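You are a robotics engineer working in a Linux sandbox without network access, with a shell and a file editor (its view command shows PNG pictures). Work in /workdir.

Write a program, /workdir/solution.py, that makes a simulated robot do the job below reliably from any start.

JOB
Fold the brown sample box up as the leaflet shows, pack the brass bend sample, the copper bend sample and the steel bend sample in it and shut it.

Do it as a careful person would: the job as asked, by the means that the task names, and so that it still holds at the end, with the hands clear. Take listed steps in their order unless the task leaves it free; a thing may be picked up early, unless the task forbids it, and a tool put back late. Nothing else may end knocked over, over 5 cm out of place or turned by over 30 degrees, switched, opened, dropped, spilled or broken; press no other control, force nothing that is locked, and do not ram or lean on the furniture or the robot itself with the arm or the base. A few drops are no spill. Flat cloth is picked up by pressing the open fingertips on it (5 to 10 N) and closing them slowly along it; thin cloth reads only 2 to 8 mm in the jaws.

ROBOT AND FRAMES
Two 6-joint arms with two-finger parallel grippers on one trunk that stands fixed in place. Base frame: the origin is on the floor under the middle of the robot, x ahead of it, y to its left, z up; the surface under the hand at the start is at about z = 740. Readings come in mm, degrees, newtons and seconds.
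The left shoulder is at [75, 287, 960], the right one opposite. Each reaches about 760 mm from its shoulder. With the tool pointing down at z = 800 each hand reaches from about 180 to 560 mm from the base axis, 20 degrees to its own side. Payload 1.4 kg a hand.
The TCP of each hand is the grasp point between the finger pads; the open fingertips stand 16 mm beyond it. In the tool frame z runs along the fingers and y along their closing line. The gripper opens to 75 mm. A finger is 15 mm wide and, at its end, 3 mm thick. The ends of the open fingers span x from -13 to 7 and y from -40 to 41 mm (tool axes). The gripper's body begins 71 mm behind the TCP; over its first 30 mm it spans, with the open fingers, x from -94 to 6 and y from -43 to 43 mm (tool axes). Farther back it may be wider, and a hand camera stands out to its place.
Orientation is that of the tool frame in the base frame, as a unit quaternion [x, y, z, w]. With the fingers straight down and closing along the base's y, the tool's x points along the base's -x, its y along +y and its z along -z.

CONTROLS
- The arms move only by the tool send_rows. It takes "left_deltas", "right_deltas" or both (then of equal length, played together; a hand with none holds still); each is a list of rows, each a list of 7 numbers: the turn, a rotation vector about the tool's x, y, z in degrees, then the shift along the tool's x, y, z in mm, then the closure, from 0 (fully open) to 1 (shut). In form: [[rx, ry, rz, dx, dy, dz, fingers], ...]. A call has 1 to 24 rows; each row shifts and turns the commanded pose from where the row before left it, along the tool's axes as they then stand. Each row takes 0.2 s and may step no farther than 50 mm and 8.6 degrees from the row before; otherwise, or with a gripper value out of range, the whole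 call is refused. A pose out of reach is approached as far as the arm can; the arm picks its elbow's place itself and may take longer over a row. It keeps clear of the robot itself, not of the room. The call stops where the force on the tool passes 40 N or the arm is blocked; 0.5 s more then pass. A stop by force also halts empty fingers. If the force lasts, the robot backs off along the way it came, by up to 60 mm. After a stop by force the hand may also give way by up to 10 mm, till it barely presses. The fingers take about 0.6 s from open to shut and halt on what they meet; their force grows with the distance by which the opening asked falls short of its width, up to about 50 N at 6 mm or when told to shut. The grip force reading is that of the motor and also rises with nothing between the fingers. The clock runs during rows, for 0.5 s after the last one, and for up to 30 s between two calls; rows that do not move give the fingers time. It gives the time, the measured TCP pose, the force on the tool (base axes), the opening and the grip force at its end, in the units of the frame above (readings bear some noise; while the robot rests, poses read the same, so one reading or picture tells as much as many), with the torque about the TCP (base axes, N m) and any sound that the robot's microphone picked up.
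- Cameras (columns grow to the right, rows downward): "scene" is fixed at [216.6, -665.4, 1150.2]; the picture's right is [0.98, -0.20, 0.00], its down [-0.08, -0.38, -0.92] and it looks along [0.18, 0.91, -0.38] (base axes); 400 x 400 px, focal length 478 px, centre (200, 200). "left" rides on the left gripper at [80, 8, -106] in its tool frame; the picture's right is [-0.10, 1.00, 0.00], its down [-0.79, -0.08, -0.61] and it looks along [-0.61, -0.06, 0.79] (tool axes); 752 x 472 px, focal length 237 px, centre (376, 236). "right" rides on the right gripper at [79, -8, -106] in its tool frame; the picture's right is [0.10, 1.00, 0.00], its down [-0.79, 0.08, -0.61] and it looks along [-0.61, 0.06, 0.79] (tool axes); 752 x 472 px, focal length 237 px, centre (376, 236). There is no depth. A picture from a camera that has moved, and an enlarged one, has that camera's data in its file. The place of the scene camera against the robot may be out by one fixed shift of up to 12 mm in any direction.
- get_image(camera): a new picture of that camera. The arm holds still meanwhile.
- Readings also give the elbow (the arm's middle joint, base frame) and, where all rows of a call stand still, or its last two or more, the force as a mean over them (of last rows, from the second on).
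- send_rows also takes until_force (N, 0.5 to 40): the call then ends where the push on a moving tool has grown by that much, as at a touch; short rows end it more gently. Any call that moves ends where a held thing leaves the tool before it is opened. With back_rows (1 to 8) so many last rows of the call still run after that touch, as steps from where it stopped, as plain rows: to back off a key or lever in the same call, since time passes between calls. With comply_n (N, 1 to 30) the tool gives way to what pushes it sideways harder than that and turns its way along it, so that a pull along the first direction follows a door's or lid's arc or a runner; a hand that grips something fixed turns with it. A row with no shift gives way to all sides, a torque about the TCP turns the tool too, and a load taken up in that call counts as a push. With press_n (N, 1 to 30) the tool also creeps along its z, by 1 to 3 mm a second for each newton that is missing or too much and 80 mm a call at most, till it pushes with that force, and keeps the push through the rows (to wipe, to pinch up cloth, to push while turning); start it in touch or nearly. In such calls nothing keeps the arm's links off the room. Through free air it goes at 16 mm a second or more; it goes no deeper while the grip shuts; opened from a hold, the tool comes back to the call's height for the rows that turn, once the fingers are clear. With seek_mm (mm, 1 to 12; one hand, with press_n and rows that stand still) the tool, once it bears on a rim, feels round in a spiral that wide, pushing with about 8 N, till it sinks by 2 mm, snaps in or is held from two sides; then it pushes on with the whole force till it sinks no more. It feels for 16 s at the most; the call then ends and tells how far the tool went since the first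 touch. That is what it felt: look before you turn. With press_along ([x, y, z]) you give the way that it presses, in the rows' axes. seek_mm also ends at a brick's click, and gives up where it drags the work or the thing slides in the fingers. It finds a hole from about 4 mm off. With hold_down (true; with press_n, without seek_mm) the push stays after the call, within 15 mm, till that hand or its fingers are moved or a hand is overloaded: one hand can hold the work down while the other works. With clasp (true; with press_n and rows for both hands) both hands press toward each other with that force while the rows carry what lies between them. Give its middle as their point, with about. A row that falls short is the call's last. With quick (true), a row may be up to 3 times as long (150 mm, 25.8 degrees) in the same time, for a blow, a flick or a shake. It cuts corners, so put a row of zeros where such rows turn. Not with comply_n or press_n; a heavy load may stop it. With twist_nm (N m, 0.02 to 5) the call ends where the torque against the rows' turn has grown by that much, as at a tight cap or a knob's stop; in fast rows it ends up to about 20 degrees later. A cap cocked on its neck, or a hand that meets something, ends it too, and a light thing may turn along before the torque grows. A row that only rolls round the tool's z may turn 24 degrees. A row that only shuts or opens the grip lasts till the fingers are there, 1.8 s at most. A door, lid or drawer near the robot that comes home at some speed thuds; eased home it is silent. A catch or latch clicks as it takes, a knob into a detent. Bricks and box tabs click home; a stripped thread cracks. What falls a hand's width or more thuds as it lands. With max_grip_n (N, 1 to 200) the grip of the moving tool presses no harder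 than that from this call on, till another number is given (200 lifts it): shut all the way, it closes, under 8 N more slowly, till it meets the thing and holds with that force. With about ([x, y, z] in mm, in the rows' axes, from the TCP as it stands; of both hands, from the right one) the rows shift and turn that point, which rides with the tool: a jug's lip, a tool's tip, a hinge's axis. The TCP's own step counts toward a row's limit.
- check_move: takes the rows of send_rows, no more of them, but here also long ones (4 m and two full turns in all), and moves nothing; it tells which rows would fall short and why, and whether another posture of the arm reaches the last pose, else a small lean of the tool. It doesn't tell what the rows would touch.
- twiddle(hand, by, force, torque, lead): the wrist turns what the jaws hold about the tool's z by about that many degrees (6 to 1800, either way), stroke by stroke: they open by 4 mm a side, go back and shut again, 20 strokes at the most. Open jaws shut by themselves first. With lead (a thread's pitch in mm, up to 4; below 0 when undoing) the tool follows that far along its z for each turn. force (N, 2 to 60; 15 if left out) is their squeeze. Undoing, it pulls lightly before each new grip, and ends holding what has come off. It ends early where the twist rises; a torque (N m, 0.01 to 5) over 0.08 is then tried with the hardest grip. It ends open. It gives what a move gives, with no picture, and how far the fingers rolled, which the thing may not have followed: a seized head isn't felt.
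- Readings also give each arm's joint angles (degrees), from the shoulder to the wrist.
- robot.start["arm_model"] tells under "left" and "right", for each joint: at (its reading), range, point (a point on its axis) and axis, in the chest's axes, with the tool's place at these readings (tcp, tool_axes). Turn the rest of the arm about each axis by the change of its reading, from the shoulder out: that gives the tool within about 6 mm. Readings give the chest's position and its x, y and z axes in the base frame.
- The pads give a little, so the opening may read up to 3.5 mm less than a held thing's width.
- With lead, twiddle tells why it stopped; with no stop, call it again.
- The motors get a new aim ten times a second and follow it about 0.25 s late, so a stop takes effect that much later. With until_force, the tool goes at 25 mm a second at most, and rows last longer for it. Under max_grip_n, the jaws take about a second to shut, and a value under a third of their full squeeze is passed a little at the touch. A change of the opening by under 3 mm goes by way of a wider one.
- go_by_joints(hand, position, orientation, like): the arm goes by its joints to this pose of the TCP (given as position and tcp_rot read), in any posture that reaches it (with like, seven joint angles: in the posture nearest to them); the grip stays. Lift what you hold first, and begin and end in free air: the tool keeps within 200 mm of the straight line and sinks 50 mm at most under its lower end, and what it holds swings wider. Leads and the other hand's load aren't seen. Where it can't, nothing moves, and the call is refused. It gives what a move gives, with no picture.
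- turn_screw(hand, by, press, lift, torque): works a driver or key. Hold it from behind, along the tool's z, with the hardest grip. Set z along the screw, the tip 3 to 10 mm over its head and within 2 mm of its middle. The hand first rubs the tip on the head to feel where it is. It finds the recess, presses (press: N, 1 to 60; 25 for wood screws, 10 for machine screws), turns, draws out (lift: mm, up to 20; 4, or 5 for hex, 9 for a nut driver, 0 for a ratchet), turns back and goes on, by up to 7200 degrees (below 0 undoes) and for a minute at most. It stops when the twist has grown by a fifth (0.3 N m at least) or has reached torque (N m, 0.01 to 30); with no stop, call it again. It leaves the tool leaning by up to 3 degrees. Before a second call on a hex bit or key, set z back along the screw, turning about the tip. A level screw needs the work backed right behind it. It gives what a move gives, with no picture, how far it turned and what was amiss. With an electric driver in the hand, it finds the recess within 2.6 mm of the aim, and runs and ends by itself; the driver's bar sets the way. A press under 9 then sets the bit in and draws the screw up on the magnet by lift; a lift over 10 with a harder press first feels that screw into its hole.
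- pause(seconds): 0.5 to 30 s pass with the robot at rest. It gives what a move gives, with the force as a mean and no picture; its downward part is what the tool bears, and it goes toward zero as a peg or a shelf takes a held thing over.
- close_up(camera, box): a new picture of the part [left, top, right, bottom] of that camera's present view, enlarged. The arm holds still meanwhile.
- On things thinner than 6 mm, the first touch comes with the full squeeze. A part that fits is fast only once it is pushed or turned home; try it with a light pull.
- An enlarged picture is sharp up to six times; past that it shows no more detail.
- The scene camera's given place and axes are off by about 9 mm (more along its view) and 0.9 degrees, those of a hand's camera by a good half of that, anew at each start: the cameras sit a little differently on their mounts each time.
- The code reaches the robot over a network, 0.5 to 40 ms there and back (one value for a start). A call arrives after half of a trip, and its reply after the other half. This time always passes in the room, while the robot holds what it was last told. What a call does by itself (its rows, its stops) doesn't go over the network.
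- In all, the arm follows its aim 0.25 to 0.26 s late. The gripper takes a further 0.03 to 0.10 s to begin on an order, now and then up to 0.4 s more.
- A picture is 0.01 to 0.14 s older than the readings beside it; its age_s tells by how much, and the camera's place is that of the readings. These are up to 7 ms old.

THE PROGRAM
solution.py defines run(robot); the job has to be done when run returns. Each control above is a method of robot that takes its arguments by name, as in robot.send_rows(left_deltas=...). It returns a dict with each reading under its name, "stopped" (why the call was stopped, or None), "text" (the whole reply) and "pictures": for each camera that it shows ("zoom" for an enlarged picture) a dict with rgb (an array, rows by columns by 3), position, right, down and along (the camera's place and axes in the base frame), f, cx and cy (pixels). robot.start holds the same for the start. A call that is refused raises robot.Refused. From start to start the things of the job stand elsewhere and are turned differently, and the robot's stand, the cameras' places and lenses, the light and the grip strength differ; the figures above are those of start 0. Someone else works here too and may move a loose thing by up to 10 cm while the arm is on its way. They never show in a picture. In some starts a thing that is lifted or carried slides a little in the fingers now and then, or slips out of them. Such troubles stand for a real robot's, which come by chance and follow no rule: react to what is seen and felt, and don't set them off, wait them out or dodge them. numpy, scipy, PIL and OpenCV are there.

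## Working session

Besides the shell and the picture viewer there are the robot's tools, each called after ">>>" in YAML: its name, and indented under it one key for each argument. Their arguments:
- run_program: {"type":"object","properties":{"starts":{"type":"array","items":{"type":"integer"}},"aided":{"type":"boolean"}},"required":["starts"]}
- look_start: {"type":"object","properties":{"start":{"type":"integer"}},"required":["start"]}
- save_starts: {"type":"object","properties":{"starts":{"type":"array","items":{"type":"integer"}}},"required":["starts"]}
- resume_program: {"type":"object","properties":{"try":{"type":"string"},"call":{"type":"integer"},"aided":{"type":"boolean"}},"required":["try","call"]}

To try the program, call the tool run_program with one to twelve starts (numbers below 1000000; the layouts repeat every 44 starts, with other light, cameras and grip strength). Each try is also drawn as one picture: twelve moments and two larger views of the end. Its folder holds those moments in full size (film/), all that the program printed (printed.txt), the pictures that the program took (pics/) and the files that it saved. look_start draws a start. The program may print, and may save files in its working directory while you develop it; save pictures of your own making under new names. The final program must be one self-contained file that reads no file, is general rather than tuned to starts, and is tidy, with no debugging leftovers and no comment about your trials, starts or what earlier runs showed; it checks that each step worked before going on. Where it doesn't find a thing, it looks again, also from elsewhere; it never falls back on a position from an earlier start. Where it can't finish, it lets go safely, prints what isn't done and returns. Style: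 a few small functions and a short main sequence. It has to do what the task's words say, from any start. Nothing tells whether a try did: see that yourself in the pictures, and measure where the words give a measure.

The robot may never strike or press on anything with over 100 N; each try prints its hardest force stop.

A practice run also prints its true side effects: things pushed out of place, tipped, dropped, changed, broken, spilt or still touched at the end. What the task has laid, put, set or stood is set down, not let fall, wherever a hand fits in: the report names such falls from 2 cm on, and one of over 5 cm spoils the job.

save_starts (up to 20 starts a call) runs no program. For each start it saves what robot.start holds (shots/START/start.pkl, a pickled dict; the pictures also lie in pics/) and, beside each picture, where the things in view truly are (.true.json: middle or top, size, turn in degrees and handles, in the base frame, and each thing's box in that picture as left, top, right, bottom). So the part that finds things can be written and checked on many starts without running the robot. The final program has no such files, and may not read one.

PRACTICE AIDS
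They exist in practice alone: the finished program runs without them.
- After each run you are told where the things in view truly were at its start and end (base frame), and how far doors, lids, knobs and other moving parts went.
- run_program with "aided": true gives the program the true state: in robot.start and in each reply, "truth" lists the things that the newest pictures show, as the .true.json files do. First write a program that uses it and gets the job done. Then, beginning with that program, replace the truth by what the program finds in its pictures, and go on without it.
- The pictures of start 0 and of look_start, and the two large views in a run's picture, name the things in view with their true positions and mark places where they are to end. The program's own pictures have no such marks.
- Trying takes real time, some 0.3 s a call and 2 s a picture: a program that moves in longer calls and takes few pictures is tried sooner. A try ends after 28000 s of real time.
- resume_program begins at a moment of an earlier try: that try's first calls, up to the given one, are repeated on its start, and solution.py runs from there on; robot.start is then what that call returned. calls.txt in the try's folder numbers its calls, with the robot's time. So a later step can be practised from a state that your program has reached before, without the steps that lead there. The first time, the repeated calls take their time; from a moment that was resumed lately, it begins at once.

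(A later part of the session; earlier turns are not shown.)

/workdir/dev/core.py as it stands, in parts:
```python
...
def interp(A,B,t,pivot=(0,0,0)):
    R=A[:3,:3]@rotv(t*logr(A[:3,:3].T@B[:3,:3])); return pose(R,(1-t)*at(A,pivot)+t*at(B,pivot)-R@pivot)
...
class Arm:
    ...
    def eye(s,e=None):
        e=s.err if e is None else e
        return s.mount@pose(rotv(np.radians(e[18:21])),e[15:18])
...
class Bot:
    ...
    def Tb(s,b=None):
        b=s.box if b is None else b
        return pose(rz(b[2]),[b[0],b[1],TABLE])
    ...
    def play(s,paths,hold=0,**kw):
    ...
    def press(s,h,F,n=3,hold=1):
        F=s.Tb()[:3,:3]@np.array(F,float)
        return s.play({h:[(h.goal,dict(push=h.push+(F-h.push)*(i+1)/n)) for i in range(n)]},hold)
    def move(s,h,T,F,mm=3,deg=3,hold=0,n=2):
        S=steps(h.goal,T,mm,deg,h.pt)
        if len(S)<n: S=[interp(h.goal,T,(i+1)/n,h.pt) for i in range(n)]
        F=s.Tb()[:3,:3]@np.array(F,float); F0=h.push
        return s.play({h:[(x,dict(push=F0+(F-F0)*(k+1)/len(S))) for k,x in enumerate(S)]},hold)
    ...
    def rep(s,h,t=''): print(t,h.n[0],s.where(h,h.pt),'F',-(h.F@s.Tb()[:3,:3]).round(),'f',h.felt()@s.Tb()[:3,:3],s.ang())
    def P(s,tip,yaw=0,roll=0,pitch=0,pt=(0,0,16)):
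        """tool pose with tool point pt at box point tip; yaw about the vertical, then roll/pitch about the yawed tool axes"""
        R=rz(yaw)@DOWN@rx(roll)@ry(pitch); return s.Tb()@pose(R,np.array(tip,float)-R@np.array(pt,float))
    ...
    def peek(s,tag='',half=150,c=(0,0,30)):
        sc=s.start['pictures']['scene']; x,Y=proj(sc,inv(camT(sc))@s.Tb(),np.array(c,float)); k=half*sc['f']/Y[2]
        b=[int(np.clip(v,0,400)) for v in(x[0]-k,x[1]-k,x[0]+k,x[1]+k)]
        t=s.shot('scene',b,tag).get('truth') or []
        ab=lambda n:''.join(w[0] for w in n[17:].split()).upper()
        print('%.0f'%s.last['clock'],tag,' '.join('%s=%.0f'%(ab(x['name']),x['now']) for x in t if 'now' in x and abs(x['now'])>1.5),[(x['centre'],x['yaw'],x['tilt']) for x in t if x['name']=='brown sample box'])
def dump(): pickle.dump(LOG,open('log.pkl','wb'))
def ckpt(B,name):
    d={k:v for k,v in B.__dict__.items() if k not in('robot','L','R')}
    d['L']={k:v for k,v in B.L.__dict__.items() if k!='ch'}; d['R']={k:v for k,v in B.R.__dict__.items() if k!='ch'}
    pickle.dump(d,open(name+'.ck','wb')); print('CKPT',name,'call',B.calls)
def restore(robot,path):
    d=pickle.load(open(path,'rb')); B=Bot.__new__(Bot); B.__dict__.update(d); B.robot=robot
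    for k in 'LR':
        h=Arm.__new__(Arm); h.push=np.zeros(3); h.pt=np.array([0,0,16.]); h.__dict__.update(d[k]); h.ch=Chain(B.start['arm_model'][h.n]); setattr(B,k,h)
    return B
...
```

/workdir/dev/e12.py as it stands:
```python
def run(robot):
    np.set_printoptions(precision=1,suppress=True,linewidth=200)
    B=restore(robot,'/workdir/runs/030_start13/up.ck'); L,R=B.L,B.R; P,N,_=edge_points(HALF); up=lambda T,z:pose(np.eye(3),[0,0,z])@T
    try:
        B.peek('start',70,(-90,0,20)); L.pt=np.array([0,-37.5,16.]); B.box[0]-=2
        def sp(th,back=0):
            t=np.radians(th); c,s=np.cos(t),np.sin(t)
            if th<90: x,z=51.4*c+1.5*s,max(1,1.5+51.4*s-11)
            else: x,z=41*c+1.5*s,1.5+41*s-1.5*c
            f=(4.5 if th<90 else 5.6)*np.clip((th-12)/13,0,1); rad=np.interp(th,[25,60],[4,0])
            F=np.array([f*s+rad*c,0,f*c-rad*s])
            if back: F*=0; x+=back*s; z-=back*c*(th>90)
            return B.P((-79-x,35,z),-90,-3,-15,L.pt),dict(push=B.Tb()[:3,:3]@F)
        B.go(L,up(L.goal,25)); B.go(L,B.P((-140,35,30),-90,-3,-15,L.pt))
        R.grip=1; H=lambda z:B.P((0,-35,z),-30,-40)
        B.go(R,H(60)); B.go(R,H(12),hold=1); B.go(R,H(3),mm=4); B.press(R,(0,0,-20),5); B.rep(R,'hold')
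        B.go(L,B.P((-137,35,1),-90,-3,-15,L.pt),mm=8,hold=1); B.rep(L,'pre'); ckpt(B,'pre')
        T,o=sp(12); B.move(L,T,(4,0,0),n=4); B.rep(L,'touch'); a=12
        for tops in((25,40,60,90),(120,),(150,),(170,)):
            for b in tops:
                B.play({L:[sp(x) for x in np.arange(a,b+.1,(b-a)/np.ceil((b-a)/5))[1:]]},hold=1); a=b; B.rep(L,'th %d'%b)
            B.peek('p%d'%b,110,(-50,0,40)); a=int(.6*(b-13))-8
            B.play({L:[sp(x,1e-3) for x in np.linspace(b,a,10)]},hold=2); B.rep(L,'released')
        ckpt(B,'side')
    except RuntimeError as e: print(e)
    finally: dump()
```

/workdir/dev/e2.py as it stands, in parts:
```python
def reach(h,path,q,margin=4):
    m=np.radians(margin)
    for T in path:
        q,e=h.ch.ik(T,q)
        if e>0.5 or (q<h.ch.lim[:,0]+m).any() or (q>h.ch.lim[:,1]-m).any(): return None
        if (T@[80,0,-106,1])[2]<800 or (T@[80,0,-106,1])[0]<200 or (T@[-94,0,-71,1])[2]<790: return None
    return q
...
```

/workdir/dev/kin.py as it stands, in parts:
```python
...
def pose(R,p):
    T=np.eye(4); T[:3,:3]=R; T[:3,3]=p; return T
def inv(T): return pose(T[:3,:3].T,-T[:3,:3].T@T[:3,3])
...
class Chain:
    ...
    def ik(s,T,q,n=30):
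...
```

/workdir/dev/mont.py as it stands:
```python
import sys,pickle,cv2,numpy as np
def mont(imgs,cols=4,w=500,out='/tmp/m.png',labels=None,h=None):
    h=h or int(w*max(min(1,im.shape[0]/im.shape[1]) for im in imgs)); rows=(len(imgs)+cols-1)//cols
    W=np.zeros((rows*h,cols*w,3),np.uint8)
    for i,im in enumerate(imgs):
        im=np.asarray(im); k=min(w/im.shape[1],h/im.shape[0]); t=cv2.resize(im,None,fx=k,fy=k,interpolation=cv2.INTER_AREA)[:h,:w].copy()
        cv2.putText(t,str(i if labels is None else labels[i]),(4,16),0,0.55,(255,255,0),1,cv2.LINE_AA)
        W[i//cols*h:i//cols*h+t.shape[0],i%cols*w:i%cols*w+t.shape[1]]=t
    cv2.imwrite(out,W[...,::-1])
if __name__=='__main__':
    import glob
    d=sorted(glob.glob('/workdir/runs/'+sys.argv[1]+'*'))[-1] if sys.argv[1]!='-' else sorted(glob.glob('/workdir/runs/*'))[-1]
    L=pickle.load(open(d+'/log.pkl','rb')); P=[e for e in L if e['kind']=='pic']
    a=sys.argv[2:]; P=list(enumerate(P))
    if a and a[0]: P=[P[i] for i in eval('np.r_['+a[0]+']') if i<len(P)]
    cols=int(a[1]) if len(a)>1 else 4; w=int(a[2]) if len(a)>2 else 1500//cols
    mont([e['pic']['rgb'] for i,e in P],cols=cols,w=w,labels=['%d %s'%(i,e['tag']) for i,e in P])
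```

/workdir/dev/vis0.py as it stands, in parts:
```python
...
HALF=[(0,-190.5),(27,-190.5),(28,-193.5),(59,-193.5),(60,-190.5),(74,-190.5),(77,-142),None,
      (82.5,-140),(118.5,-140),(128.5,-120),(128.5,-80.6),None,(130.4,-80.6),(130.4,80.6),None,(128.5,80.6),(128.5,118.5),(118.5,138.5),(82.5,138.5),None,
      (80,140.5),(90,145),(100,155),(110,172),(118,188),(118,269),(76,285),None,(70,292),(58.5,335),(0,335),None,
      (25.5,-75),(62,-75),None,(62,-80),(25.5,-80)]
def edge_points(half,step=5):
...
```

View /workdir/runs/032_start13/film.png

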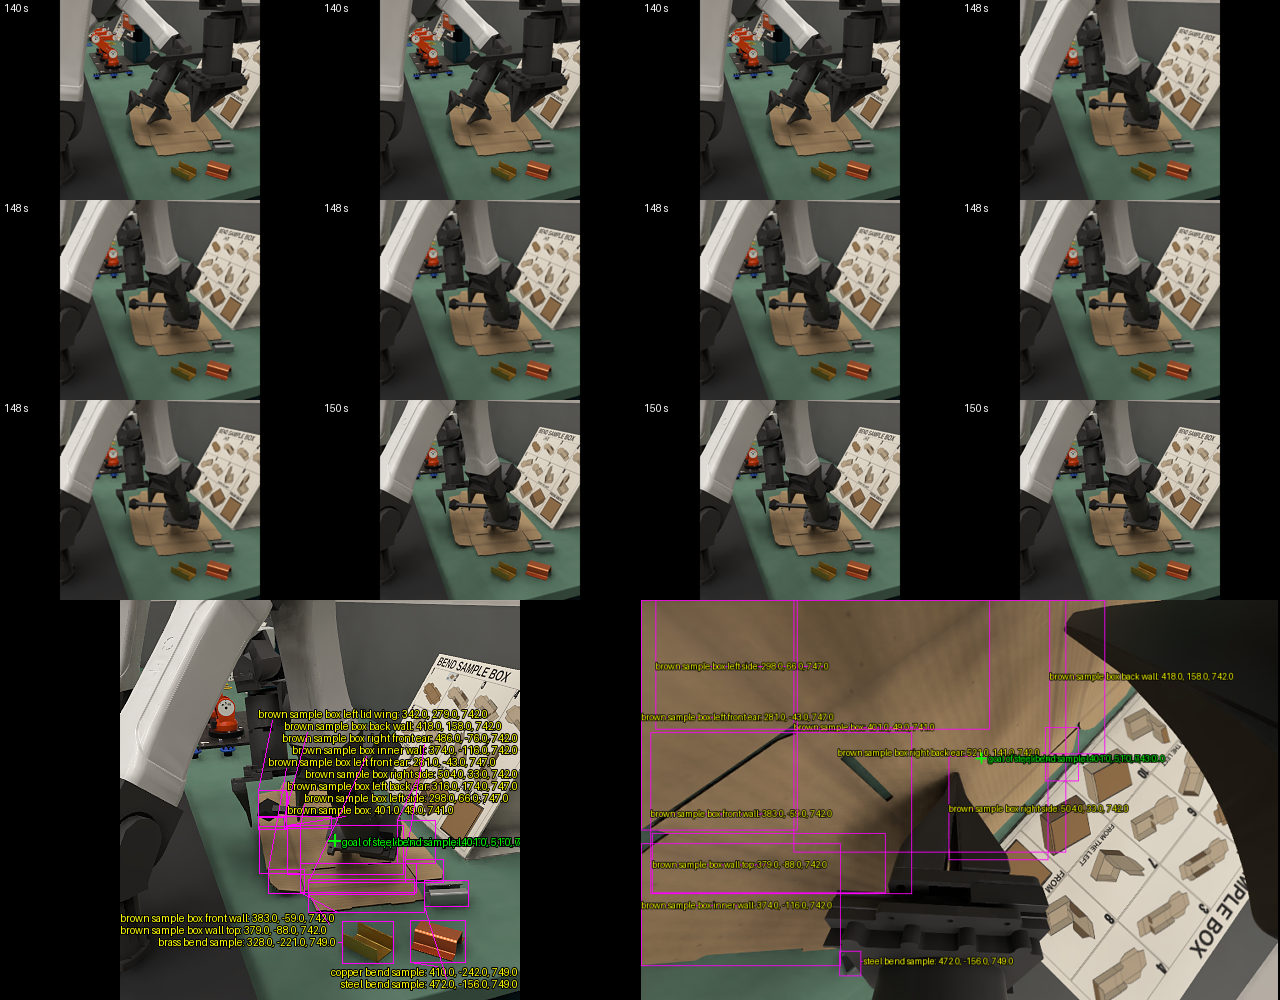

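```bash
cd /workdir; tail -12 runs/032_start13/calls.txt | cut -c1-150; python3 - <<'EOF'
import pickle,numpy as np
np.set_printoptions(precision=1,suppress=True,linewidth=200)
L=pickle.load(open('runs/032_start13/log.pkl','rb'))
for e in L:
    if e['kind']=='move': r=e['r']; print(r['clock'],e['TR'][:3,3],e['cmdR'][:3,3],r['right_ft_force'],r['right_joint angles'],r['right_finger_gap'],r['right_gripper_force'])
EOF
```

```text
123 140.4 s check_move
124 141.2 s send_rows
125 141.2 s check_move
126 142.7 s send_rows
127 142.8 s check_move
128 145.3 s send_rows
129 145.4 s check_move
130 146.5 s send_rows
131 146.5 s check_move
132 147.7 s send_rows
133 147.7 s check_move
134 149.9 s send_rows
141.2 [ 329.3 -250.3  901.9] [ 336.7 -249.3  904.3] [1.9, 0.3, -0.6] [8.3, 12.7, 0.0, 108.2, 57.5, 88.1, 8.3] 0.0 37.0
142.7 [ 329.3 -250.3  901.9] [ 336.7 -249.3  904.3] [1.8, 0.7, 0.1] [8.3, 12.7, 0.0, 108.2, 57.5, 88.1, 8.3] 0.0 36.4
145.3 [372.9   6.3 806.5] [385.8  14.8 814.6] [0.0, 0.5, 1.0] [33.9, 27.8, 0.0, 125.5, -11.8, 76.2, 73.8] 0.0 36.6
146.5 [379.4   9.6 761. ] [384.5  14.5 766.7] [-0.4, 0.4, 1.8] [34.0, 37.2, 0.0, 126.4, -23.9, 77.0, 75.9] 0.0 36.5
147.7 [380.6  10.4 754.1] [385.6  15.3 758.7] [-0.8, -0.1, 1.7] [34.1, 38.9, 0.0, 126.4, -26.1, 77.0, 76.0] 0.0 36.9
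149.9 [380.7   8.6 750.6] [300.3 -69.  668.4] [0.2, -2.1, 3.9] [34.0, 39.3, 0.0, 126.4, -26.3, 77.5, 75.9] 0.0 36.4
```

```bash
cd /workdir; python3 - <<'EOF'
import pickle,numpy as np,glob
from scipy.spatial.transform import Rotation as Rot
np.set_printoptions(precision=1,suppress=True,linewidth=200)
for d in sorted(glob.glob('runs/0[123]*')):
    try: L=pickle.load(open(d+'/log.pkl','rb'))
    except: continue
    best=(0,)
    for e in L:
        if e['kind']=='move':
            r=e['r']
            for n,k in(('left','cmdL'),('right','cmdR')):
                o=e[k][:3,3]-r[n+'_position']; a=np.degrees(np.linalg.norm((Rot.from_matrix(e[k][:3,:3])*Rot.from_quat(r[n+'_tcp_rot']).inv()).as_rotvec()))
                if r['stopped']:
                    if n in r['stopped']: print('   STOP',d,n,o,round(a),r['stopped'][:70])
                elif np.linalg.norm(o)>best[0]: best=(round(np.linalg.norm(o)),n,o,round(a))
    print(d,best)
EOF
```

```text
runs/010_start13 (70, 'right', array([-36. , -30.6, -51.3]), 10)
runs/011_start13 (89, 'right', array([-49.7, -39.9, -62.7]), 13)
runs/012_start13 (90, 'right', array([-49.8, -40. , -62.8]), 13)
runs/013_start13 (90, 'right', array([-49.7, -40. , -62.8]), 13)
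   STOP runs/014_start13 left [11.9  2.5 -0.1] 7 stopped in row 4 (left hand): the force on the tool passed its limit a
runs/014_start13 (156, 'right', array([-105.9,  -68.8,  -91.6]), 26)
runs/016_start13 (70, 'right', array([-36.2, -30.5, -51.1]), 10)
runs/017_start18 (75, 'left', array([-61.8,  16.7, -39. ]), 14)
runs/018_start18 (100, 'right', array([-41.4, -51.1, -76. ]), 14)
   STOP runs/019_start18 right [-46.5 -57.6 -81. ] 17 stopped in row 10 (right hand): the force on the tool passed its limit
runs/019_start18 (106, 'right', array([-44.9, -55.9, -77.7]), 16)
runs/020_start18 (19, 'right', array([ 0.8,  1.7, 18.8]), 1)
runs/021_start18 (146, 'right', array([-73.9, -78. , -98.6]), 23)
runs/022_start18 (117, 'right', array([ -20.4,  -54. , -101.9]), 17)
runs/023_start18 (107, 'right', array([-48.3, -56.9, -76.2]), 17)
runs/024_start13 (58, 'left', array([-35.1,  23.4, -39.1]), 9)
runs/025_start13 (57, 'left', array([-34.9,  23.1, -39.1]), 9)
runs/026_start13 (58, 'left', array([-35.1,  23.4, -39.1]), 9)
runs/027_start13 (57, 'left', array([-35.1,  23.2, -39.1]), 9)
runs/028_start13 (57, 'left', array([-34.9,  23.1, -39.2]), 9)
runs/029_start13 (81, 'left', array([-59.1,  37.7, -40.8]), 16)
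runs/030_start13 (81, 'left', array([-59.3,  37.7, -40.7]), 15)
   STOP runs/031_start13 left [ 20.9  -0.1 -41.7] 7 stopped in row 2 (left hand): the force on the tool passed its limit a
runs/031_start13 (87, 'left', array([ 40.3, -15.7, -75.7]), 13)
   STOP runs/032_start13 right [-85.1 -82.3 -93.5] 28 stopped in row 6 (right hand): the arm was blocked; the commanded pose
runs/032_start13 (15, 'left', array([13., -6.,  5.]), 4)
```

```bash
cd /workdir; sed -i 's/B.P((0,-35,z),-30,-40)/B.P((0,-35,z),-30,-33)/; s/B.press(R,(0,0,-20),5)/B.press(R,(0,0,-14),5)/' dev/e12.py; sh dev/mk e12
```

```text
(no output)
```

>>> resume_program:
  try: "030_start13"
  call: 121
  aided: true

```text
start 13: the program ran to its end; ended at 184 s after 43 calls; force stops 0; side effects: sample box is still touched; picture: runs/033_start13/film.png
truly, at the start (base frame, mm): brown sample box middle [410.0, 108.0, 742.0], turned -9.0 degrees; brass bend sample middle [328.0, -221.0, 749.0], turned 119.0 degrees; brown sample box inside top [411.0, 110.0, 743.0], turned -9.0 degrees; copper bend sample middle [410.0, -242.0, 749.0], turned 131.0 degrees; steel bend sample middle [470.0, -155.0, 749.0], turned -16.0 degrees; brown sample box left front ear middle [289.0, 16.0, 742.0], turned to 0.0 degrees (shut 90.0, open 0.0); brown sample box left side middle [307.0, 125.0, 742.0], turned to -0.0 degrees (shut 90.0, open 0.0); brown sample box front wall middle [393.0, 0.0, 742.0], turned to 0.0 degrees (shut 90.0, open 0.0); brown sample box wall top middle [388.0, -29.0, 742.0], turned to 0.0 degrees (shut 90.0, open 0.0); brown sample box inner wall middle [383.0, -57.0, 742.0], turned to 0.0 degrees (shut 90.0, open 0.0); brown sample box left back ear middle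 [325.0, 233.0, 742.0], turned to -0.0 degrees (shut 90.0, open 0.0); brown sample box back wall middle [428.0, 216.0, 742.0], turned to -0.1 degrees (shut 90.0, open 0.0); brown sample box right front ear middle [496.0, -17.0, 742.0], turned to 0.0 degrees (shut 90.0, open 0.0); brown sample box right side middle [514.0, 91.0, 742.0], turned to -0.0 degrees (shut 90.0, open 0.0); brown sample box left lid wing middle [353.0, 338.0, 741.0], turned to 0.0 degrees (shut 90.0, open 0.0); brown sample box right back ear middle [531.0, 199.0, 742.0], turned to -0.0 degrees (shut 90.0, open 0.0)
truly, at the end (base frame, mm): brown sample box middle [406.0, 49.0, 741.0], turned -11.0 degrees; brass bend sample middle [328.0, -221.0, 749.0], turned 119.0 degrees; brown sample box inside top [407.0, 50.0, 743.0], turned -11.0 degrees; copper bend sample middle [410.0, -242.0, 749.0], turned 131.0 degrees; steel bend sample middle [472.0, -156.0, 749.0], turned -15.0 degrees; brown sample box front wall middle [385.0, -59.0, 742.0], turned to 0.4 degrees (shut 90.0, open 0.0); brown sample box left side middle [304.0, 69.0, 747.0], turned to 12.4 degrees (shut 90.0, open 0.0); brown sample box wall top middle [379.0, -87.0, 742.0], turned to -0.0 degrees (shut 90.0, open 0.0); brown sample box left back ear middle [325.0, 176.0, 747.0], turned to 0.0 degrees (shut 90.0, open 0.0); brown sample box back wall middle [428.0, 156.0, 741.0], turned to 0.0 degrees (shut 90.0, open 0.0); brown sample box right side middle [509.0, 29.0, 742.0], turned to 0.2 degrees (shut 90.0, open 0.0); brown sample box left front ear middle [283.0, -39.0, 747.0], turned to 0.1 degrees (shut 90.0, open 0.0); brown sample box inner wall middle [374.0, -115.0, 742.0], turned to -0.0 degrees (shut 90.0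, open 0.0); brown sample box right front ear middle [488.0, -79.0, 742.0], turned to 0.4 degrees (shut 90.0, open 0.0); brown sample box right back ear middle [530.0, 136.0, 742.0], turned to 0.3 degrees (shut 90.0, open 0.0); brown sample box left lid wing middle [356.0, 280.0, 742.0], turned to 0.1 degrees (shut 90.0, open 0.0)
truly, parts that move: brown sample box left front ear turns from 90 (shut) to 0 (open) degrees: 0 at the start, 0 to 0.2 on the way, 0.1 at the end; brown sample box left side turns from 90 (shut) to 0 (open) degrees: -0 at the start, -0 to 32 on the way, 12.4 at the end; brown sample box front wall turns from 90 (shut) to 0 (open) degrees: 0 at the start, 0 to 0.4 on the way, 0.4 at the end; brown sample box wall top turns from 90 (shut) to 0 (open) degrees: 0 at the start, 0 to 0 on the way, -0 at the end; brown sample box inner wall turns from 90 (shut) to 0 (open) degrees: 0 at the start, 0 to 0 on the way, -0 at the end; brown sample box left back ear turns from 90 (shut) to 0 (open) degrees: -0 at the start, -0 to -0 on the way, 0 at the end; brown sample box back wall turns from 90 (shut) to 0 (open) degrees: -0.1 at the start, -0.1 to 0.1 on the way, 0 at the end; brown sample box right front ear turns from 90 (shut) to 0 (open) degrees: 0 at the start, 0 to 0.4 on the way, 0.4 at the end
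140 start LS=12 [([401.0, 49.0, 741.0], -9.0, 0)]
hold r [ -9.  -36.   -4.7] F [  1.   1. -15.] f [ -0.3  -0.7 -12.1] LS=12
pre l [-136.1   34.3    1.4] F [ 0.  1. -1.] f [-0.1  0.2  0.9] LS=12
CKPT pre call 136
touch l [-125.7   34.8    2.2] F [ 7. -1. -1.] f [ 3.6 -0.1  1.4] LS=11
th 25 l [-122.1   34.9   12.5] F [ 5. -1.  3.] f [4.8 0.2 5.3] LS=22
th 40 l [-115.1   37.    21.6] F [ 5. -0.  4.] f [3.5 0.2 6. ] LS=32
th 60 l [-77.6  25.7  39.7] F [1. 1. 2.] f [0.5 0.6 1.5] LS=12
th 90 l [-35.1  22.9  51.6] F [ 2. -1. -0.] f [ 0.4  0.7 -0. ] LS=12
159 p90 LS=12 [([406.0, 49.0, 741.0], -11.0, 0)]
released l [-118.8   34.6   22.4] F [-2.  0.  0.] f [-0.3  0.2  1.5] LS=12
th 120 l [-23.7  29.8  40.3] F [ 4. -1. -0.] f [-0.3  0.8  2.3] LS=12
166 p120 LS=12 [([406.0, 49.0, 741.0], -11.0, 0)]
released l [-108.6   35.6   33.5] F [-3.  1.  1.] f [-0.3  0.1  1. ] LS=12
th 150 l [-23.3  34.6  17.3] F [ 4. -1. -0.] f [-1.2  0.9  3.7] LS=12
174 p150 LS=12 [([406.0, 49.0, 741.0], -11.0, 0)]
released l [-93.9  36.4  39.5] F [-3.  1.  1.] f [-0.2 -0.3  0.1] LS=12
th 170 l [-32.4  37.9   3. ] F [ 3. -1. -2.] f [-0.9  0.4  1.9] LS=12
181 p170 LS=12 [([406.0, 49.0, 741.0], -11.0, 0)]
released l [-83.3  34.6  41.4] F [-3.  1.  1.] f [-0.2  0.1  0.3] LS=12
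CKPT side call 164
```

```bash
cd /workdir; cat > dev/e12.py <<'EOF'
def run(robot):
    np.set_printoptions(precision=1,suppress=True,linewidth=200)
    B=restore(robot,'/workdir/runs/033_start13/pre.ck'); L,R=B.L,B.R; P,N,_=edge_points(HALF); up=lambda T,z:pose(np.eye(3),[0,0,z])@T
    try:
        def sp(th,back=0):
            t=np.radians(th); c,s=np.cos(t),np.sin(t)
            if th<90: x,z=51.4*c+1.5*s,max(1,1.5+51.4*s-np.interp(th,[12,40,90],[11,16,11]))
            else: x,z=41*c+1.5*s,1.5+41*s-1.5*c
            F=np.array([np.interp(th,[12,40,70,90],[8,8,6,5.6]),0,np.interp(th,[12,25,35,90],[0,1.2,0,0])]) if th<90 else 5.6*np.array([s,0,c])
            if back: F*=0
            return B.P((-79-x,35,z),-90,-3,-15,L.pt),dict(push=B.Tb()[:3,:3]@F)
        T,o=sp(12); B.move(L,T,(4,0,0),n=4); B.press(R,(-3,0,-14)); B.press(L,(8,0,0)); B.rep(L,'touch'); a=12
        for tops in((25,35,45,60,90),(120,),(150,),(170,)):
            for b in tops:
                B.play({L:[sp(x) for x in np.arange(a,b+.1,(b-a)/np.ceil((b-a)/4))[1:]]},hold=1); a=b; B.rep(L,'th %d'%b)
                if [x['now'] for x in B.last['truth'] if x['name'].endswith('left side')][0]<b-30: raise RuntimeError('slip')
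            B.peek('p%d'%b,110,(-50,0,40)); a=int(.6*(b-13))-8
            B.play({L:[sp(x,1e-3) for x in np.linspace(b,a,10)]},hold=2); B.rep(L,'released')
        ckpt(B,'side')
    except RuntimeError as e: print(e)
    finally: dump()
EOF
sh dev/mk e12
```

```text
(no output)
```

>>> resume_program:
  try: "033_start13"
  call: 136
  aided: true

```text
start 13: the program ran to its end; ended at 190 s after 35 calls; force stops 0; side effects: sample box is still touched; picture: runs/034_start13/film.png
truly, at the start (base frame, mm): brown sample box middle [410.0, 108.0, 742.0], turned -9.0 degrees; brass bend sample middle [328.0, -221.0, 749.0], turned 119.0 degrees; brown sample box inside top [411.0, 110.0, 743.0], turned -9.0 degrees; copper bend sample middle [410.0, -242.0, 749.0], turned 131.0 degrees; steel bend sample middle [470.0, -155.0, 749.0], turned -16.0 degrees; brown sample box left front ear middle [289.0, 16.0, 742.0], turned to 0.0 degrees (shut 90.0, open 0.0); brown sample box left side middle [307.0, 125.0, 742.0], turned to -0.0 degrees (shut 90.0, open 0.0); brown sample box front wall middle [393.0, 0.0, 742.0], turned to 0.0 degrees (shut 90.0, open 0.0); brown sample box wall top middle [388.0, -29.0, 742.0], turned to 0.0 degrees (shut 90.0, open 0.0); brown sample box inner wall middle [383.0, -57.0, 742.0], turned to 0.0 degrees (shut 90.0, open 0.0); brown sample box left back ear middle [325.0, 233.0, 742.0], turned to -0.0 degrees (shut 90.0, open 0.0); brown sample box back wall middle [428.0, 216.0, 742.0], turned to -0.1 degrees (shut 90.0, open 0.0); brown sample box right front ear middle [496.0, -17.0, 742.0], turned to 0.0 degrees (shut 90.0, open 0.0); brown sample box right side middle [514.0, 91.0, 742.0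], turned to -0.0 degrees (shut 90.0, open 0.0); brown sample box left lid wing middle [353.0, 338.0, 741.0], turned to 0.0 degrees (shut 90.0, open 0.0); brown sample box right back ear middle [531.0, 199.0, 742.0], turned to -0.0 degrees (shut 90.0, open 0.0)
truly, at the end (base frame, mm): brown sample box middle [406.0, 48.0, 741.0], turned -12.0 degrees; brass bend sample middle [328.0, -221.0, 749.0], turned 119.0 degrees; brown sample box inside top [406.0, 50.0, 743.0], turned -12.0 degrees; copper bend sample middle [410.0, -242.0, 749.0], turned 131.0 degrees; steel bend sample middle [472.0, -156.0, 749.0], turned -15.0 degrees; brown sample box front wall middle [384.0, -59.0, 742.0], turned to 0.2 degrees (shut 90.0, open 0.0); brown sample box back wall middle [428.0, 156.0, 741.0], turned to 0.0 degrees (shut 90.0, open 0.0); brown sample box left side middle [322.0, 66.0, 766.0], turned to 75.5 degrees (shut 90.0, open 0.0); brown sample box wall top middle [378.0, -87.0, 742.0], turned to -0.0 degrees (shut 90.0, open 0.0); brown sample box left front ear middle [300.0, -42.0, 766.0], turned to -1.0 degrees (shut 90.0, open 0.0); brown sample box left back ear middle [344.0, 173.0, 766.0], turned to -1.0 degrees (shut 90.0, open 0.0); brown sample box right side middle [509.0, 27.0, 742.0], turned to 0.2 degrees (shut 90.0, open 0.0); brown sample box inner wall middle [372.0, -115.0, 742.0], turned to -0.0 degrees (shut 90.0, open 0.0); brown sample box right back ear middle [531.0, 134.0, 742.0], turned to 0.3 degrees (shut 90.0, open 0.0); brown sample box right front ear middle [486.0, -81.0, 742.0], turned to 0.4 degrees (shut 90.0, open 0.0); brown sample box lid middle [450.0, 258.0, 742.0], turned to -0.0 degrees (shut 90.0, open 0.0)
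truly, parts that move: brown sample box left front ear turns from 90 (shut) to 0 (open) degrees: 0 at the start, -10 to 0.2 on the way, -1 at the end; brown sample box left side turns from 90 (shut) to 0 (open) degrees: -0 at the start, -0 to 139.5 on the way, 75.5 at the end; brown sample box front wall turns from 90 (shut) to 0 (open) degrees: 0 at the start, 0 to 0.5 on the way, 0.2 at the end; brown sample box wall top turns from 90 (shut) to 0 (open) degrees: 0 at the start, 0 to 0 on the way, -0 at the end; brown sample box inner wall turns from 90 (shut) to 0 (open) degrees: 0 at the start, 0 to 0 on the way, -0 at the end; brown sample box left back ear turns from 90 (shut) to 0 (open) degrees: -0 at the start, -10 to -0 on the way, -1 at the end; brown sample box back wall turns from 90 (shut) to 0 (open) degrees: -0.1 at the start, -0.1 to 0.1 on the way, 0 at the end; brown sample box right front ear turns from 90 (shut) to 0 (open) degrees: 0 at the start, 0 to 0.4 on the way, 0.4 at the end
touch l [-123.7   35.9    2.4] F [ 7. -0. -2.] f [ 7.2 -0.3  1.2] LS=11
th 25 l [-120.    37.     9.4] F [8. 0. 2.] f [ 6.7 -0.1  4.5] LS=18
th 35 l [-117.2   37.9   13.8] F [ 8. -1.  3.] f [6.7 0.1 4.8] LS=23
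th 45 l [-113.4   38.9   19. ] F [ 8. -1.  3.] f [6.4 0.2 6.4] LS=30
th 60 l [-105.3   39.5   28.9] F [ 8. -1.  2.] f [5.8 0.1 5.7] LS=44
th 90 l [-66.6  36.6  44.5] F [ 8. -3.  0.] f [ 3.3 -0.2  2.4] LS=96
163 p90 LS=96 [([406.0, 48.0, 741.0], -12.0, 0)]
released l [-120.6   34.5   17. ] F [-2.  0.  0.] f [-0.2  0.5  2.3] LS=47
th 120 l [-52.5  31.6  37.3] F [ 7. -1. -1.] f [3.5 1.1 1.7] LS=118
172 p120 LS=118 [([406.0, 48.0, 741.0], -12.0, 0)]
released l [-108.3   34.2   29.2] F [-3.  1.  1.] f [-0.1  0.2  0.3] LS=59
th 150 l [-38.4  30.5  29.5] F [ 5. -1. -8.] f [ 2.4  0.5 -4.7] LS=140 LFE=-9.9 LBE=-9.9
181 p150 LS=140 LFE=-10 LBE=-10 [([406.0, 48.0, 741.0], -12.0, 0)]
released l [-93.7  34.8  39.5] F [-3.  1.  1.] f [-0.  -0.3 -1.8] LS=76 LBE=-1.0 LFE=-1.0
th 170 l [-31.   37.6   2.9] F [ 4. -1. -2.] f [-0.9  0.4  1.7] LS=76 LFE=-1.0 LBE=-1.0
slip
```

```bash
cd /workdir
cat dev/top.py; python3 dev/top.py 0 1 2 3 4 5 6 7 8 9 10 11 12 13 14 15 16 17 18 19; python3 - <<'EOF'
import pickle,numpy as np
st=pickle.load(open('/workdir/shots/0/start.pkl','rb')); m=st['arm_model']['left']
for k in m: print(k,m[k])
import cv2; print(cv2.imread('/tmp/m.png').shape)
EOF
```

```text
import sys,pickle,json,numpy as np,cv2
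exec(open('/workdir/dev/kin.py').read()); exec(open('/workdir/dev/vis0.py').read()); exec(open('/workdir/dev/mont.py').read().split("if __name__")[0])
def top(p,x0=50,x1=800,y0=-450,y1=550,k=2.,z=741):
    X,Y=np.meshgrid(np.arange(x1,x0,-k),np.arange(y1,y0,-k),indexing='ij'); x,c=proj(p,inv(camT(p)),np.stack([X,Y,X*0+z],-1))
    x=x.astype(np.float32); x[c[...,2]<10]=-9
    return cv2.remap(p['rgb'],x[...,0],x[...,1],cv2.INTER_LINEAR)
if __name__=='__main__':
    I=[];S=[int(a) for a in sys.argv[1:]]
    for s in S:
        st=pickle.load(open(f'/workdir/shots/{s}/start.pkl','rb')); o=None
        for c in('left','right','scene'):
            t=top(st['pictures'][c]); bad=t.max(2)<45
            if o is None: o=t
            else: m=(o.max(2)<45)&~bad; o[m]=t[m]
        for x in range(100,800,100): cv2.line(o,(0,(800-x)//2),(8,(800-x)//2),(255,255,0))
        for y in range(-400,501,100): cv2.line(o,((550-y)//2,375),((550-y)//2,367 if y else 355),(255,255,0))
        I.append(o)
    mont(I,cols=min(4,len(S)),w=400 if len(S)>3 else 500,labels=S)
at [40.96, 10.19, 0.0, 89.54, 79.93, 89.89, 40.46]
range [[-148.0, 173.0], [-88.0, 118.0], [0.0, 0.0], [2.0, 175.0], [-88.0, 88.0], [2.0, 178.0], [-118.0, 118.0]]
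point [[60.0, 300.0, -40.9], [75.1, 286.9, 0.0], [75.1, 286.9, 0.0], [110.3, 256.3, 259.8], [300.3, 91.3, 277.6], [330.5, 65.1, 203.8], [300.8, 90.8, 168.3]]
axis [[0.0, 0.0, -1.0], [0.6556, 0.7551, 0.0], [0.0, 0.0, 0.0], [0.6556, 0.7551, 0.0], [0.6556, 0.7551, 0.0], [0.7551, -0.6556, 0.0061], [-0.0033, 0.0055, 1.0]]
slides [False, False, False, False, False, False, False]
tcp [257.2, 90.5, 37.2]
tool_axes [[-1.0, 0.0088, -0.0033], [0.0088, 0.9999, -0.0054], [0.0033, -0.0055, -1.0]]
(1500, 1600, 3)
```

View /tmp/m.png

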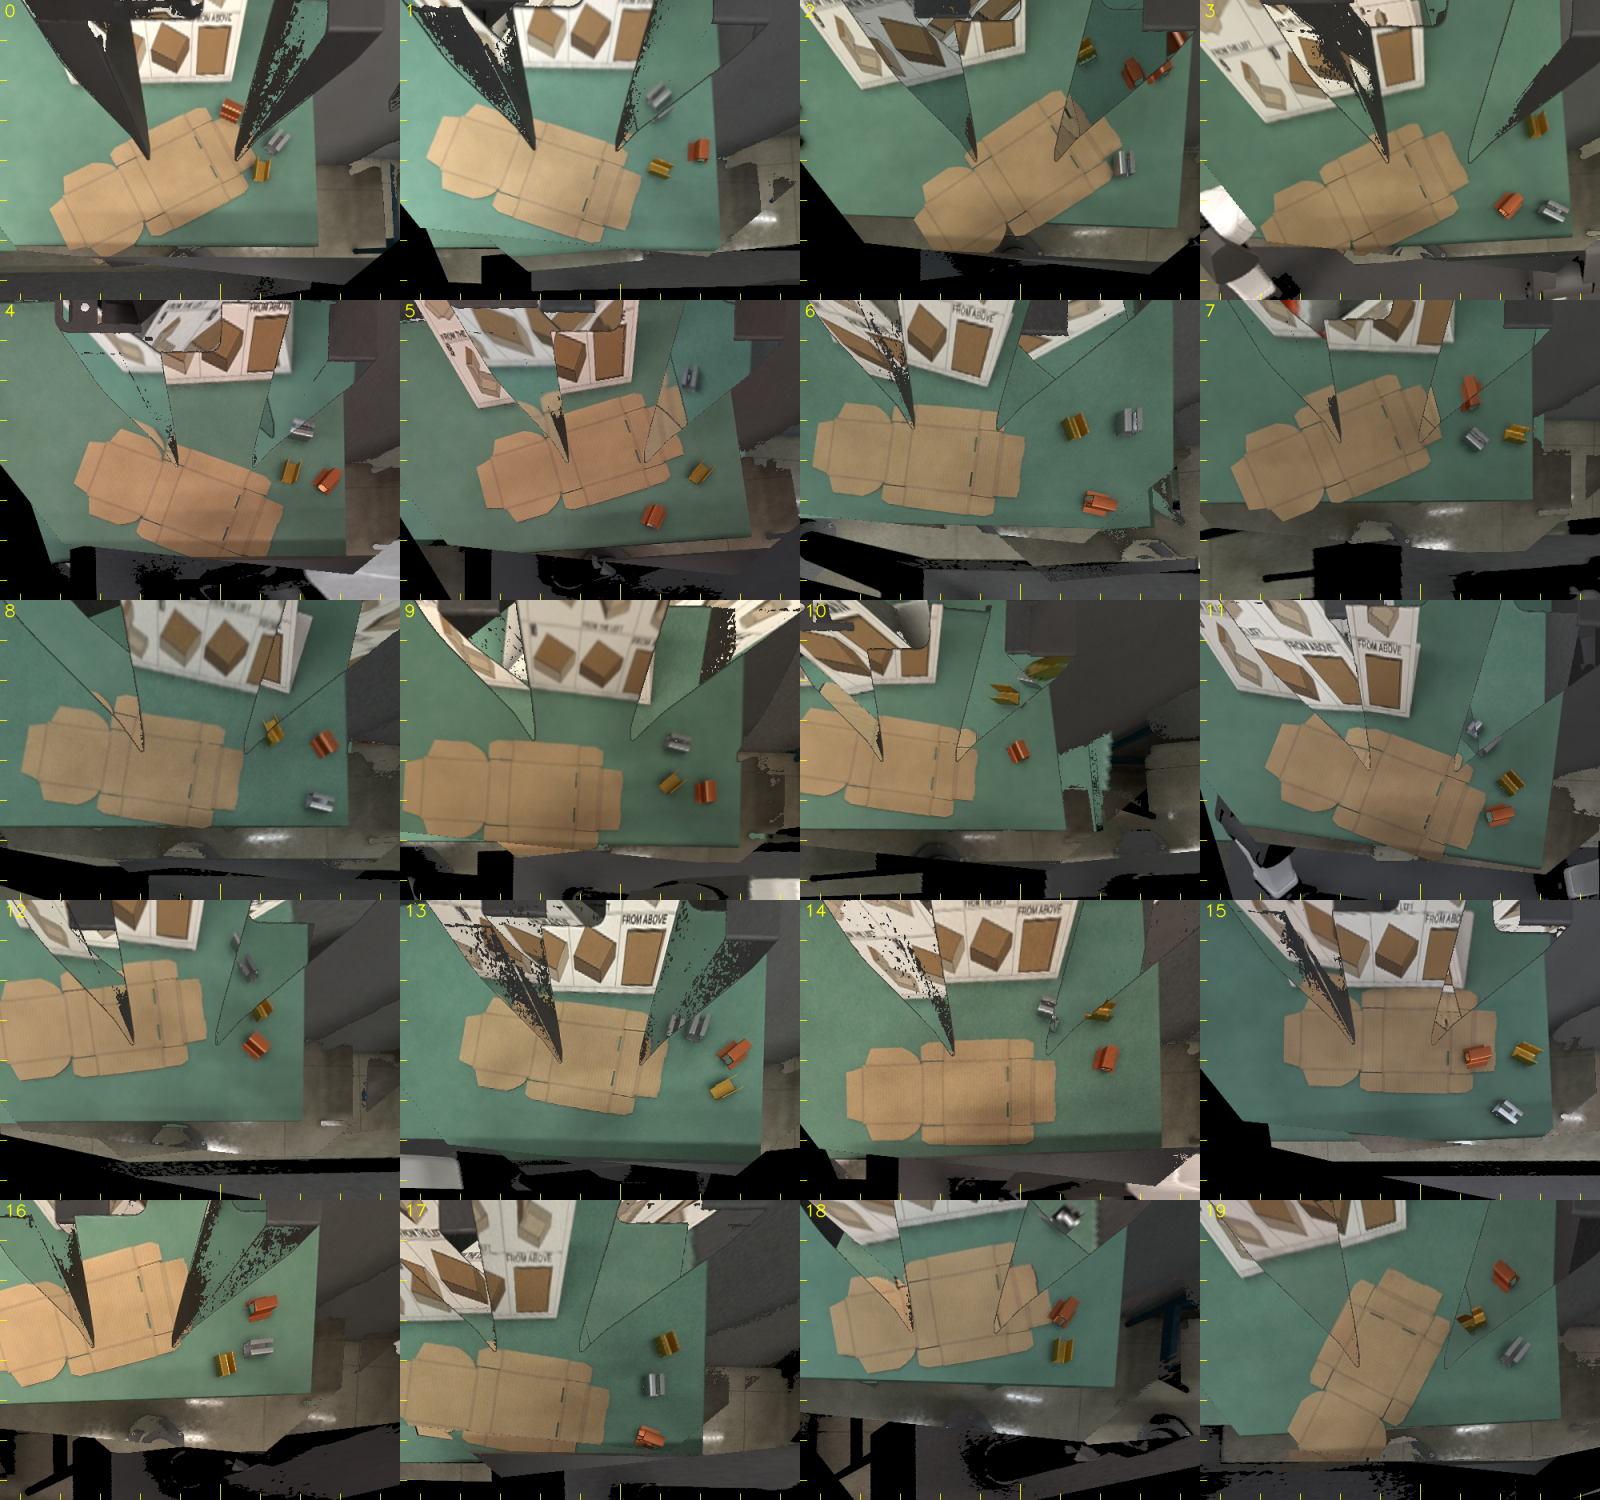

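```bash
cd /workdir; cat > dev/reach.py <<'EOF'
import pickle,sys
for f in('kin','vis0','vis1','core'): exec(open('/workdir/dev/%s.py'%f).read())
class Rb: start=pickle.load(open('/workdir/shots/13/start.pkl','rb'))
B=Bot(Rb); L,R=B.L,B.R
def margin(h,T):
    best=(-99,'x')
    for q6 in(0,-90,90):
        q,e=h.ch.ik(T,np.radians([0,40,90,40,90,q6]),60)
        m=np.degrees(np.minimum(q-h.ch.lim[:,0],h.ch.lim[:,1]-q)); m[2]=min(m[2],167-np.degrees(q[2]))
        best=max(best,(m.min() if e<1 else -e,str(m.argmin()+1)))
    return best
def study(items,xs=(340,385,425),ys=(50,100,150),yaw=0):
    for name,h,f in items:
        out=[]
        for x in xs:
            for y in ys: B.box=np.array([x,y,yaw],float); m,j=margin(h,f()); out.append('%4.0f:%s'%(m,j))
            out.append('|')
        print('%-22s'%name,h.n[0],' '.join(out))
def frame(o,z,x):
    z=np.array(z,float); z/=np.linalg.norm(z); x=np.array(x,float); x-=z*(x@z); x/=np.linalg.norm(x); R=np.array([x,np.cross(z,x),z]).T
    return B.Tb()@pose(R,np.array(o,float)-16*z)
EOF
cat > /tmp/s.py <<'EOF'
exec(open('/workdir/dev/reach.py').read())
P=B.P; I=(0,37.5,16); O=(0,-37.5,16); c=lambda a:np.cos(np.radians(a)); s=lambda a:np.sin(np.radians(a))
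it=[('near pinch 0',L,lambda:P((-60,10,3),-90,-2,0,I)),('near pinch 18',L,lambda:P((-60,10,3),-90,18,0,I)),('near sweep',L,lambda:P((-135,35,1),-90,-3,-15,O)),('near sweep end',L,lambda:P((-45,35,30),-90,-3,-15,O)),
('far pinch +90',L,lambda:P((60,10,3),90,-2,10,I)),('far pinch -90',L,lambda:P((60,10,3),-90,2,0,O)),('far sweep +90',L,lambda:P((135,35,1),90,-3,15,O)),('far sweep -90',L,lambda:P((135,35,1),-90,3,-15,I)),('far sweep -90 end',L,lambda:P((45,35,30),-90,3,-15,I)),
('holder',R,lambda:P((0,-35,3),-30,-33)),('holder2',R,lambda:P((0,-35,3),0,-30,10)),('holder3',R,lambda:P((0,-35,3),20,-30,10)),
('front edge',R,lambda:P((0,-193,1),0,-3)),('front edge p',R,lambda:P((0,-193,1),0,-3,15)),('front under',R,lambda:P((0,-130,8),0,-58)),('roll start',R,lambda:P((0,-87,35),0,-55,0,O)),('roll end',R,lambda:P((0,-82,20),0,0)),('roll end p',R,lambda:P((0,-82,20),0,0,15)),('roll end p25',R,lambda:P((0,-82,20),0,0,25)),
('far front ear',R,lambda:P((105,-120,25),0,-15,15)),('near front ear',R,lambda:P((-105,-120,25),0,-15,0)),('far ear end',R,lambda:P((45,-45,25),0,-15,15)),
('far back ear',L,lambda:P((105,120,25),0,15,15)),('tuck edge',L,lambda:P((0,337,1),0,3,0)),('tuck under',L,lambda:P((0,320,3),0,58,0))]
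for a in(45,70):
  e=np.array([0,c(a),s(a)]); n=np.array([0,-s(a),c(a)]); U=np.array([1,0,0.])
  for sg in(-1,1):
    for th in(0,70,140):
        w=sg*U*c(th)+n*s(th)
        it.append(('wing%d a%d th%d'%(sg,a,th),L,lambda e=e,w=w,sg=sg:frame(np.array([sg*74.6,84,1.5])+e*165+w*12,-e,-w)))
for a,g in((45,0),(30,0),(30,140),(10,140)):
    e=np.array([0,c(a),s(a)]); t=np.array([0,c(a+g),s(a+g)])
    it.append(('tuck a%d g%d'%(a,g),L,lambda e=e,t=t:frame(np.array([-30,84,1.5])+e*209+t*5,-t,(-1,0,0))))
study(it)
EOF
python3 /tmp/s.py
```

```text
near pinch 0           l   48:3   37:3   28:3 |   56:3   45:3   36:3 |   53:4   53:3   44:3 |
near pinch 18          l   39:4   43:4   45:3 |   33:4   37:4   40:4 |   27:4   31:4   34:4 |
near sweep             l   28:3   20:3   13:3 |   36:3   28:3   23:3 |   44:3   37:3   32:3 |
near sweep end         l   47:3   40:3   35:3 |   57:3   51:3   46:3 |   55:4   53:6   46:6 |
far pinch +90          l    4:6   11:6   18:6 |    7:6   13:6   19:6 |    8:6   14:6   20:6 |
far pinch -90          l   33:4   39:4   43:4 |   21:4   30:4   35:4 |  -19:4   16:4   25:4 |
far sweep +90          l    9:6   17:6   24:6 |   11:6   18:6   25:6 |   13:6   19:6   25:6 |
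far sweep -90          l   47:4   49:4   44:6 |   38:4   41:4   42:4 |   27:4   31:4   33:4 |
far sweep -90 end      l   56:4   50:3   45:3 |   50:4   51:4   47:6 |   44:4   45:4   45:6 |
holder                 r   39:3   42:6   37:6 |   49:3   46:6   41:6 |   54:6   48:6   44:6 |
holder2                r   57:5   58:5   56:4 |   51:4   49:4   44:4 |   41:4   37:4   16:3 |
holder3                r   39:4   36:4   28:4 |   27:4   19:4  -19:4 |   -4:4  -27:3  -44:4 |
front edge             r   55:3   55:4   51:4 |   51:4   48:4   44:4 |   45:4   42:4   37:4 |
front edge p           r   37:4   35:4   31:4 |   29:4   26:4   21:4 |   20:4   15:4    4:4 |
front under            r   32:5   35:5   39:5 |   31:5   34:5   37:5 |   31:5   33:5   36:5 |
roll start             r   39:5   43:5   46:5 |   38:5   41:5   44:5 |   37:5   40:5   43:5 |
roll end               r   43:4   37:4   29:4 |   37:4   30:4   18:4 |   29:4   20:4  -18:4 |
roll end p             r   24:4   17:4  -14:4 |   13:4   -3:4  -27:4 |   -8:3  -26:4  -46:3 |
roll end p25           r    9:4  -28:4  -37:4 |  -13:4  -41:4  -50:4 |  -47:4  -55:4  -68:4 |
far front ear          r   12:4   -4:4  -21:4 |  -23:4  -34:4  -55:4 |  -50:4  -67:4  -89:3 |
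near front ear         r   33:3   42:3   52:3 |   43:3   51:3   61:3 |   52:3   60:4   57:4 |
far ear end            r   24:4   16:4  -19:4 |   -2:4  -21:4  -50:4 |  -28:4  -52:4  -81:4 |
far back ear           l   17:4   17:4   15:4 |  -20:4  -29:4  -11:4 |  -37:3  -37:4  -40:4 |
tuck edge              l   50:3   55:4   51:4 |   52:4   49:4   45:4 |   46:4   43:4   39:4 |
tuck under             l   13:4    1:4  -92:4 |    7:4  -43:4  -99:x |  -10:4  -50:4  -99:x |
wing-1 a45 th0         l  -86:6  -39:6   -9:6 |  -99:x  -65:6  -33:6 |  -99:x  -84:6  -52:6 |
wing-1 a45 th70        l  -34:6  -93:6  -99:x |  -23:6  -75:6  -99:x |  -16:6  -62:6  -99:x |
wing-1 a45 th140       l   32:4   23:4   15:4 |   32:4   23:4   14:4 |   30:4   21:4   12:4 |
wing1 a45 th0          l   23:4   14:4    4:4 |   16:4    6:4  -39:4 |    4:4  -37:4  -53:4 |
wing1 a45 th70         l   27:4   18:4    9:4 |   22:4   13:4    3:4 |   15:4    6:4  -32:4 |
wing1 a45 th140        l  -99:x  -99:x  -99:x |  -99:x  -99:x  -99:x |  -99:x  -99:x  -99:x |
wing-1 a70 th0         l  -99:x  -99:x  -99:x |  -99:x  -99:x  -99:x |  -99:x  -99:x  -99:x |
wing-1 a70 th70        l   34:4   23:6    7:6 |   32:6   20:6    7:6 |   29:6   18:6    7:6 |
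wing-1 a70 th140       l   34:4   30:4   26:4 |   33:4   30:4   26:4 |   31:4   28:4   24:4 |
wing1 a70 th0          l   24:4   21:4   18:4 |   16:4   13:4   10:4 |    3:4    0:4  -40:4 |
wing1 a70 th70         l   26:4   24:4   21:4 |   20:4   19:4   16:4 |   12:4   11:4    9:4 |
wing1 a70 th140        l  -23:6  -56:6  -90:6 |  -30:6  -59:6  -88:6 |  -34:6  -61:6  -87:6 |
tuck a45 g0            l   19:4   11:4    3:4 |   17:4    9:4    0:4 |   14:4    5:4  -23:4 |
tuck a30 g0            l    9:4    0:4  -57:4 |    6:4  -23:4  -99:x |    2:4  -55:4  -99:x |
tuck a30 g140          l  -47:4    1:4   15:5 |  -84:4  -23:4   11:4 |  -99:x  -52:4    7:4 |
tuck a10 g140          l   33:4   31:5   28:5 |   29:4   30:5   28:5 |   25:4   30:5   28:5 |
```

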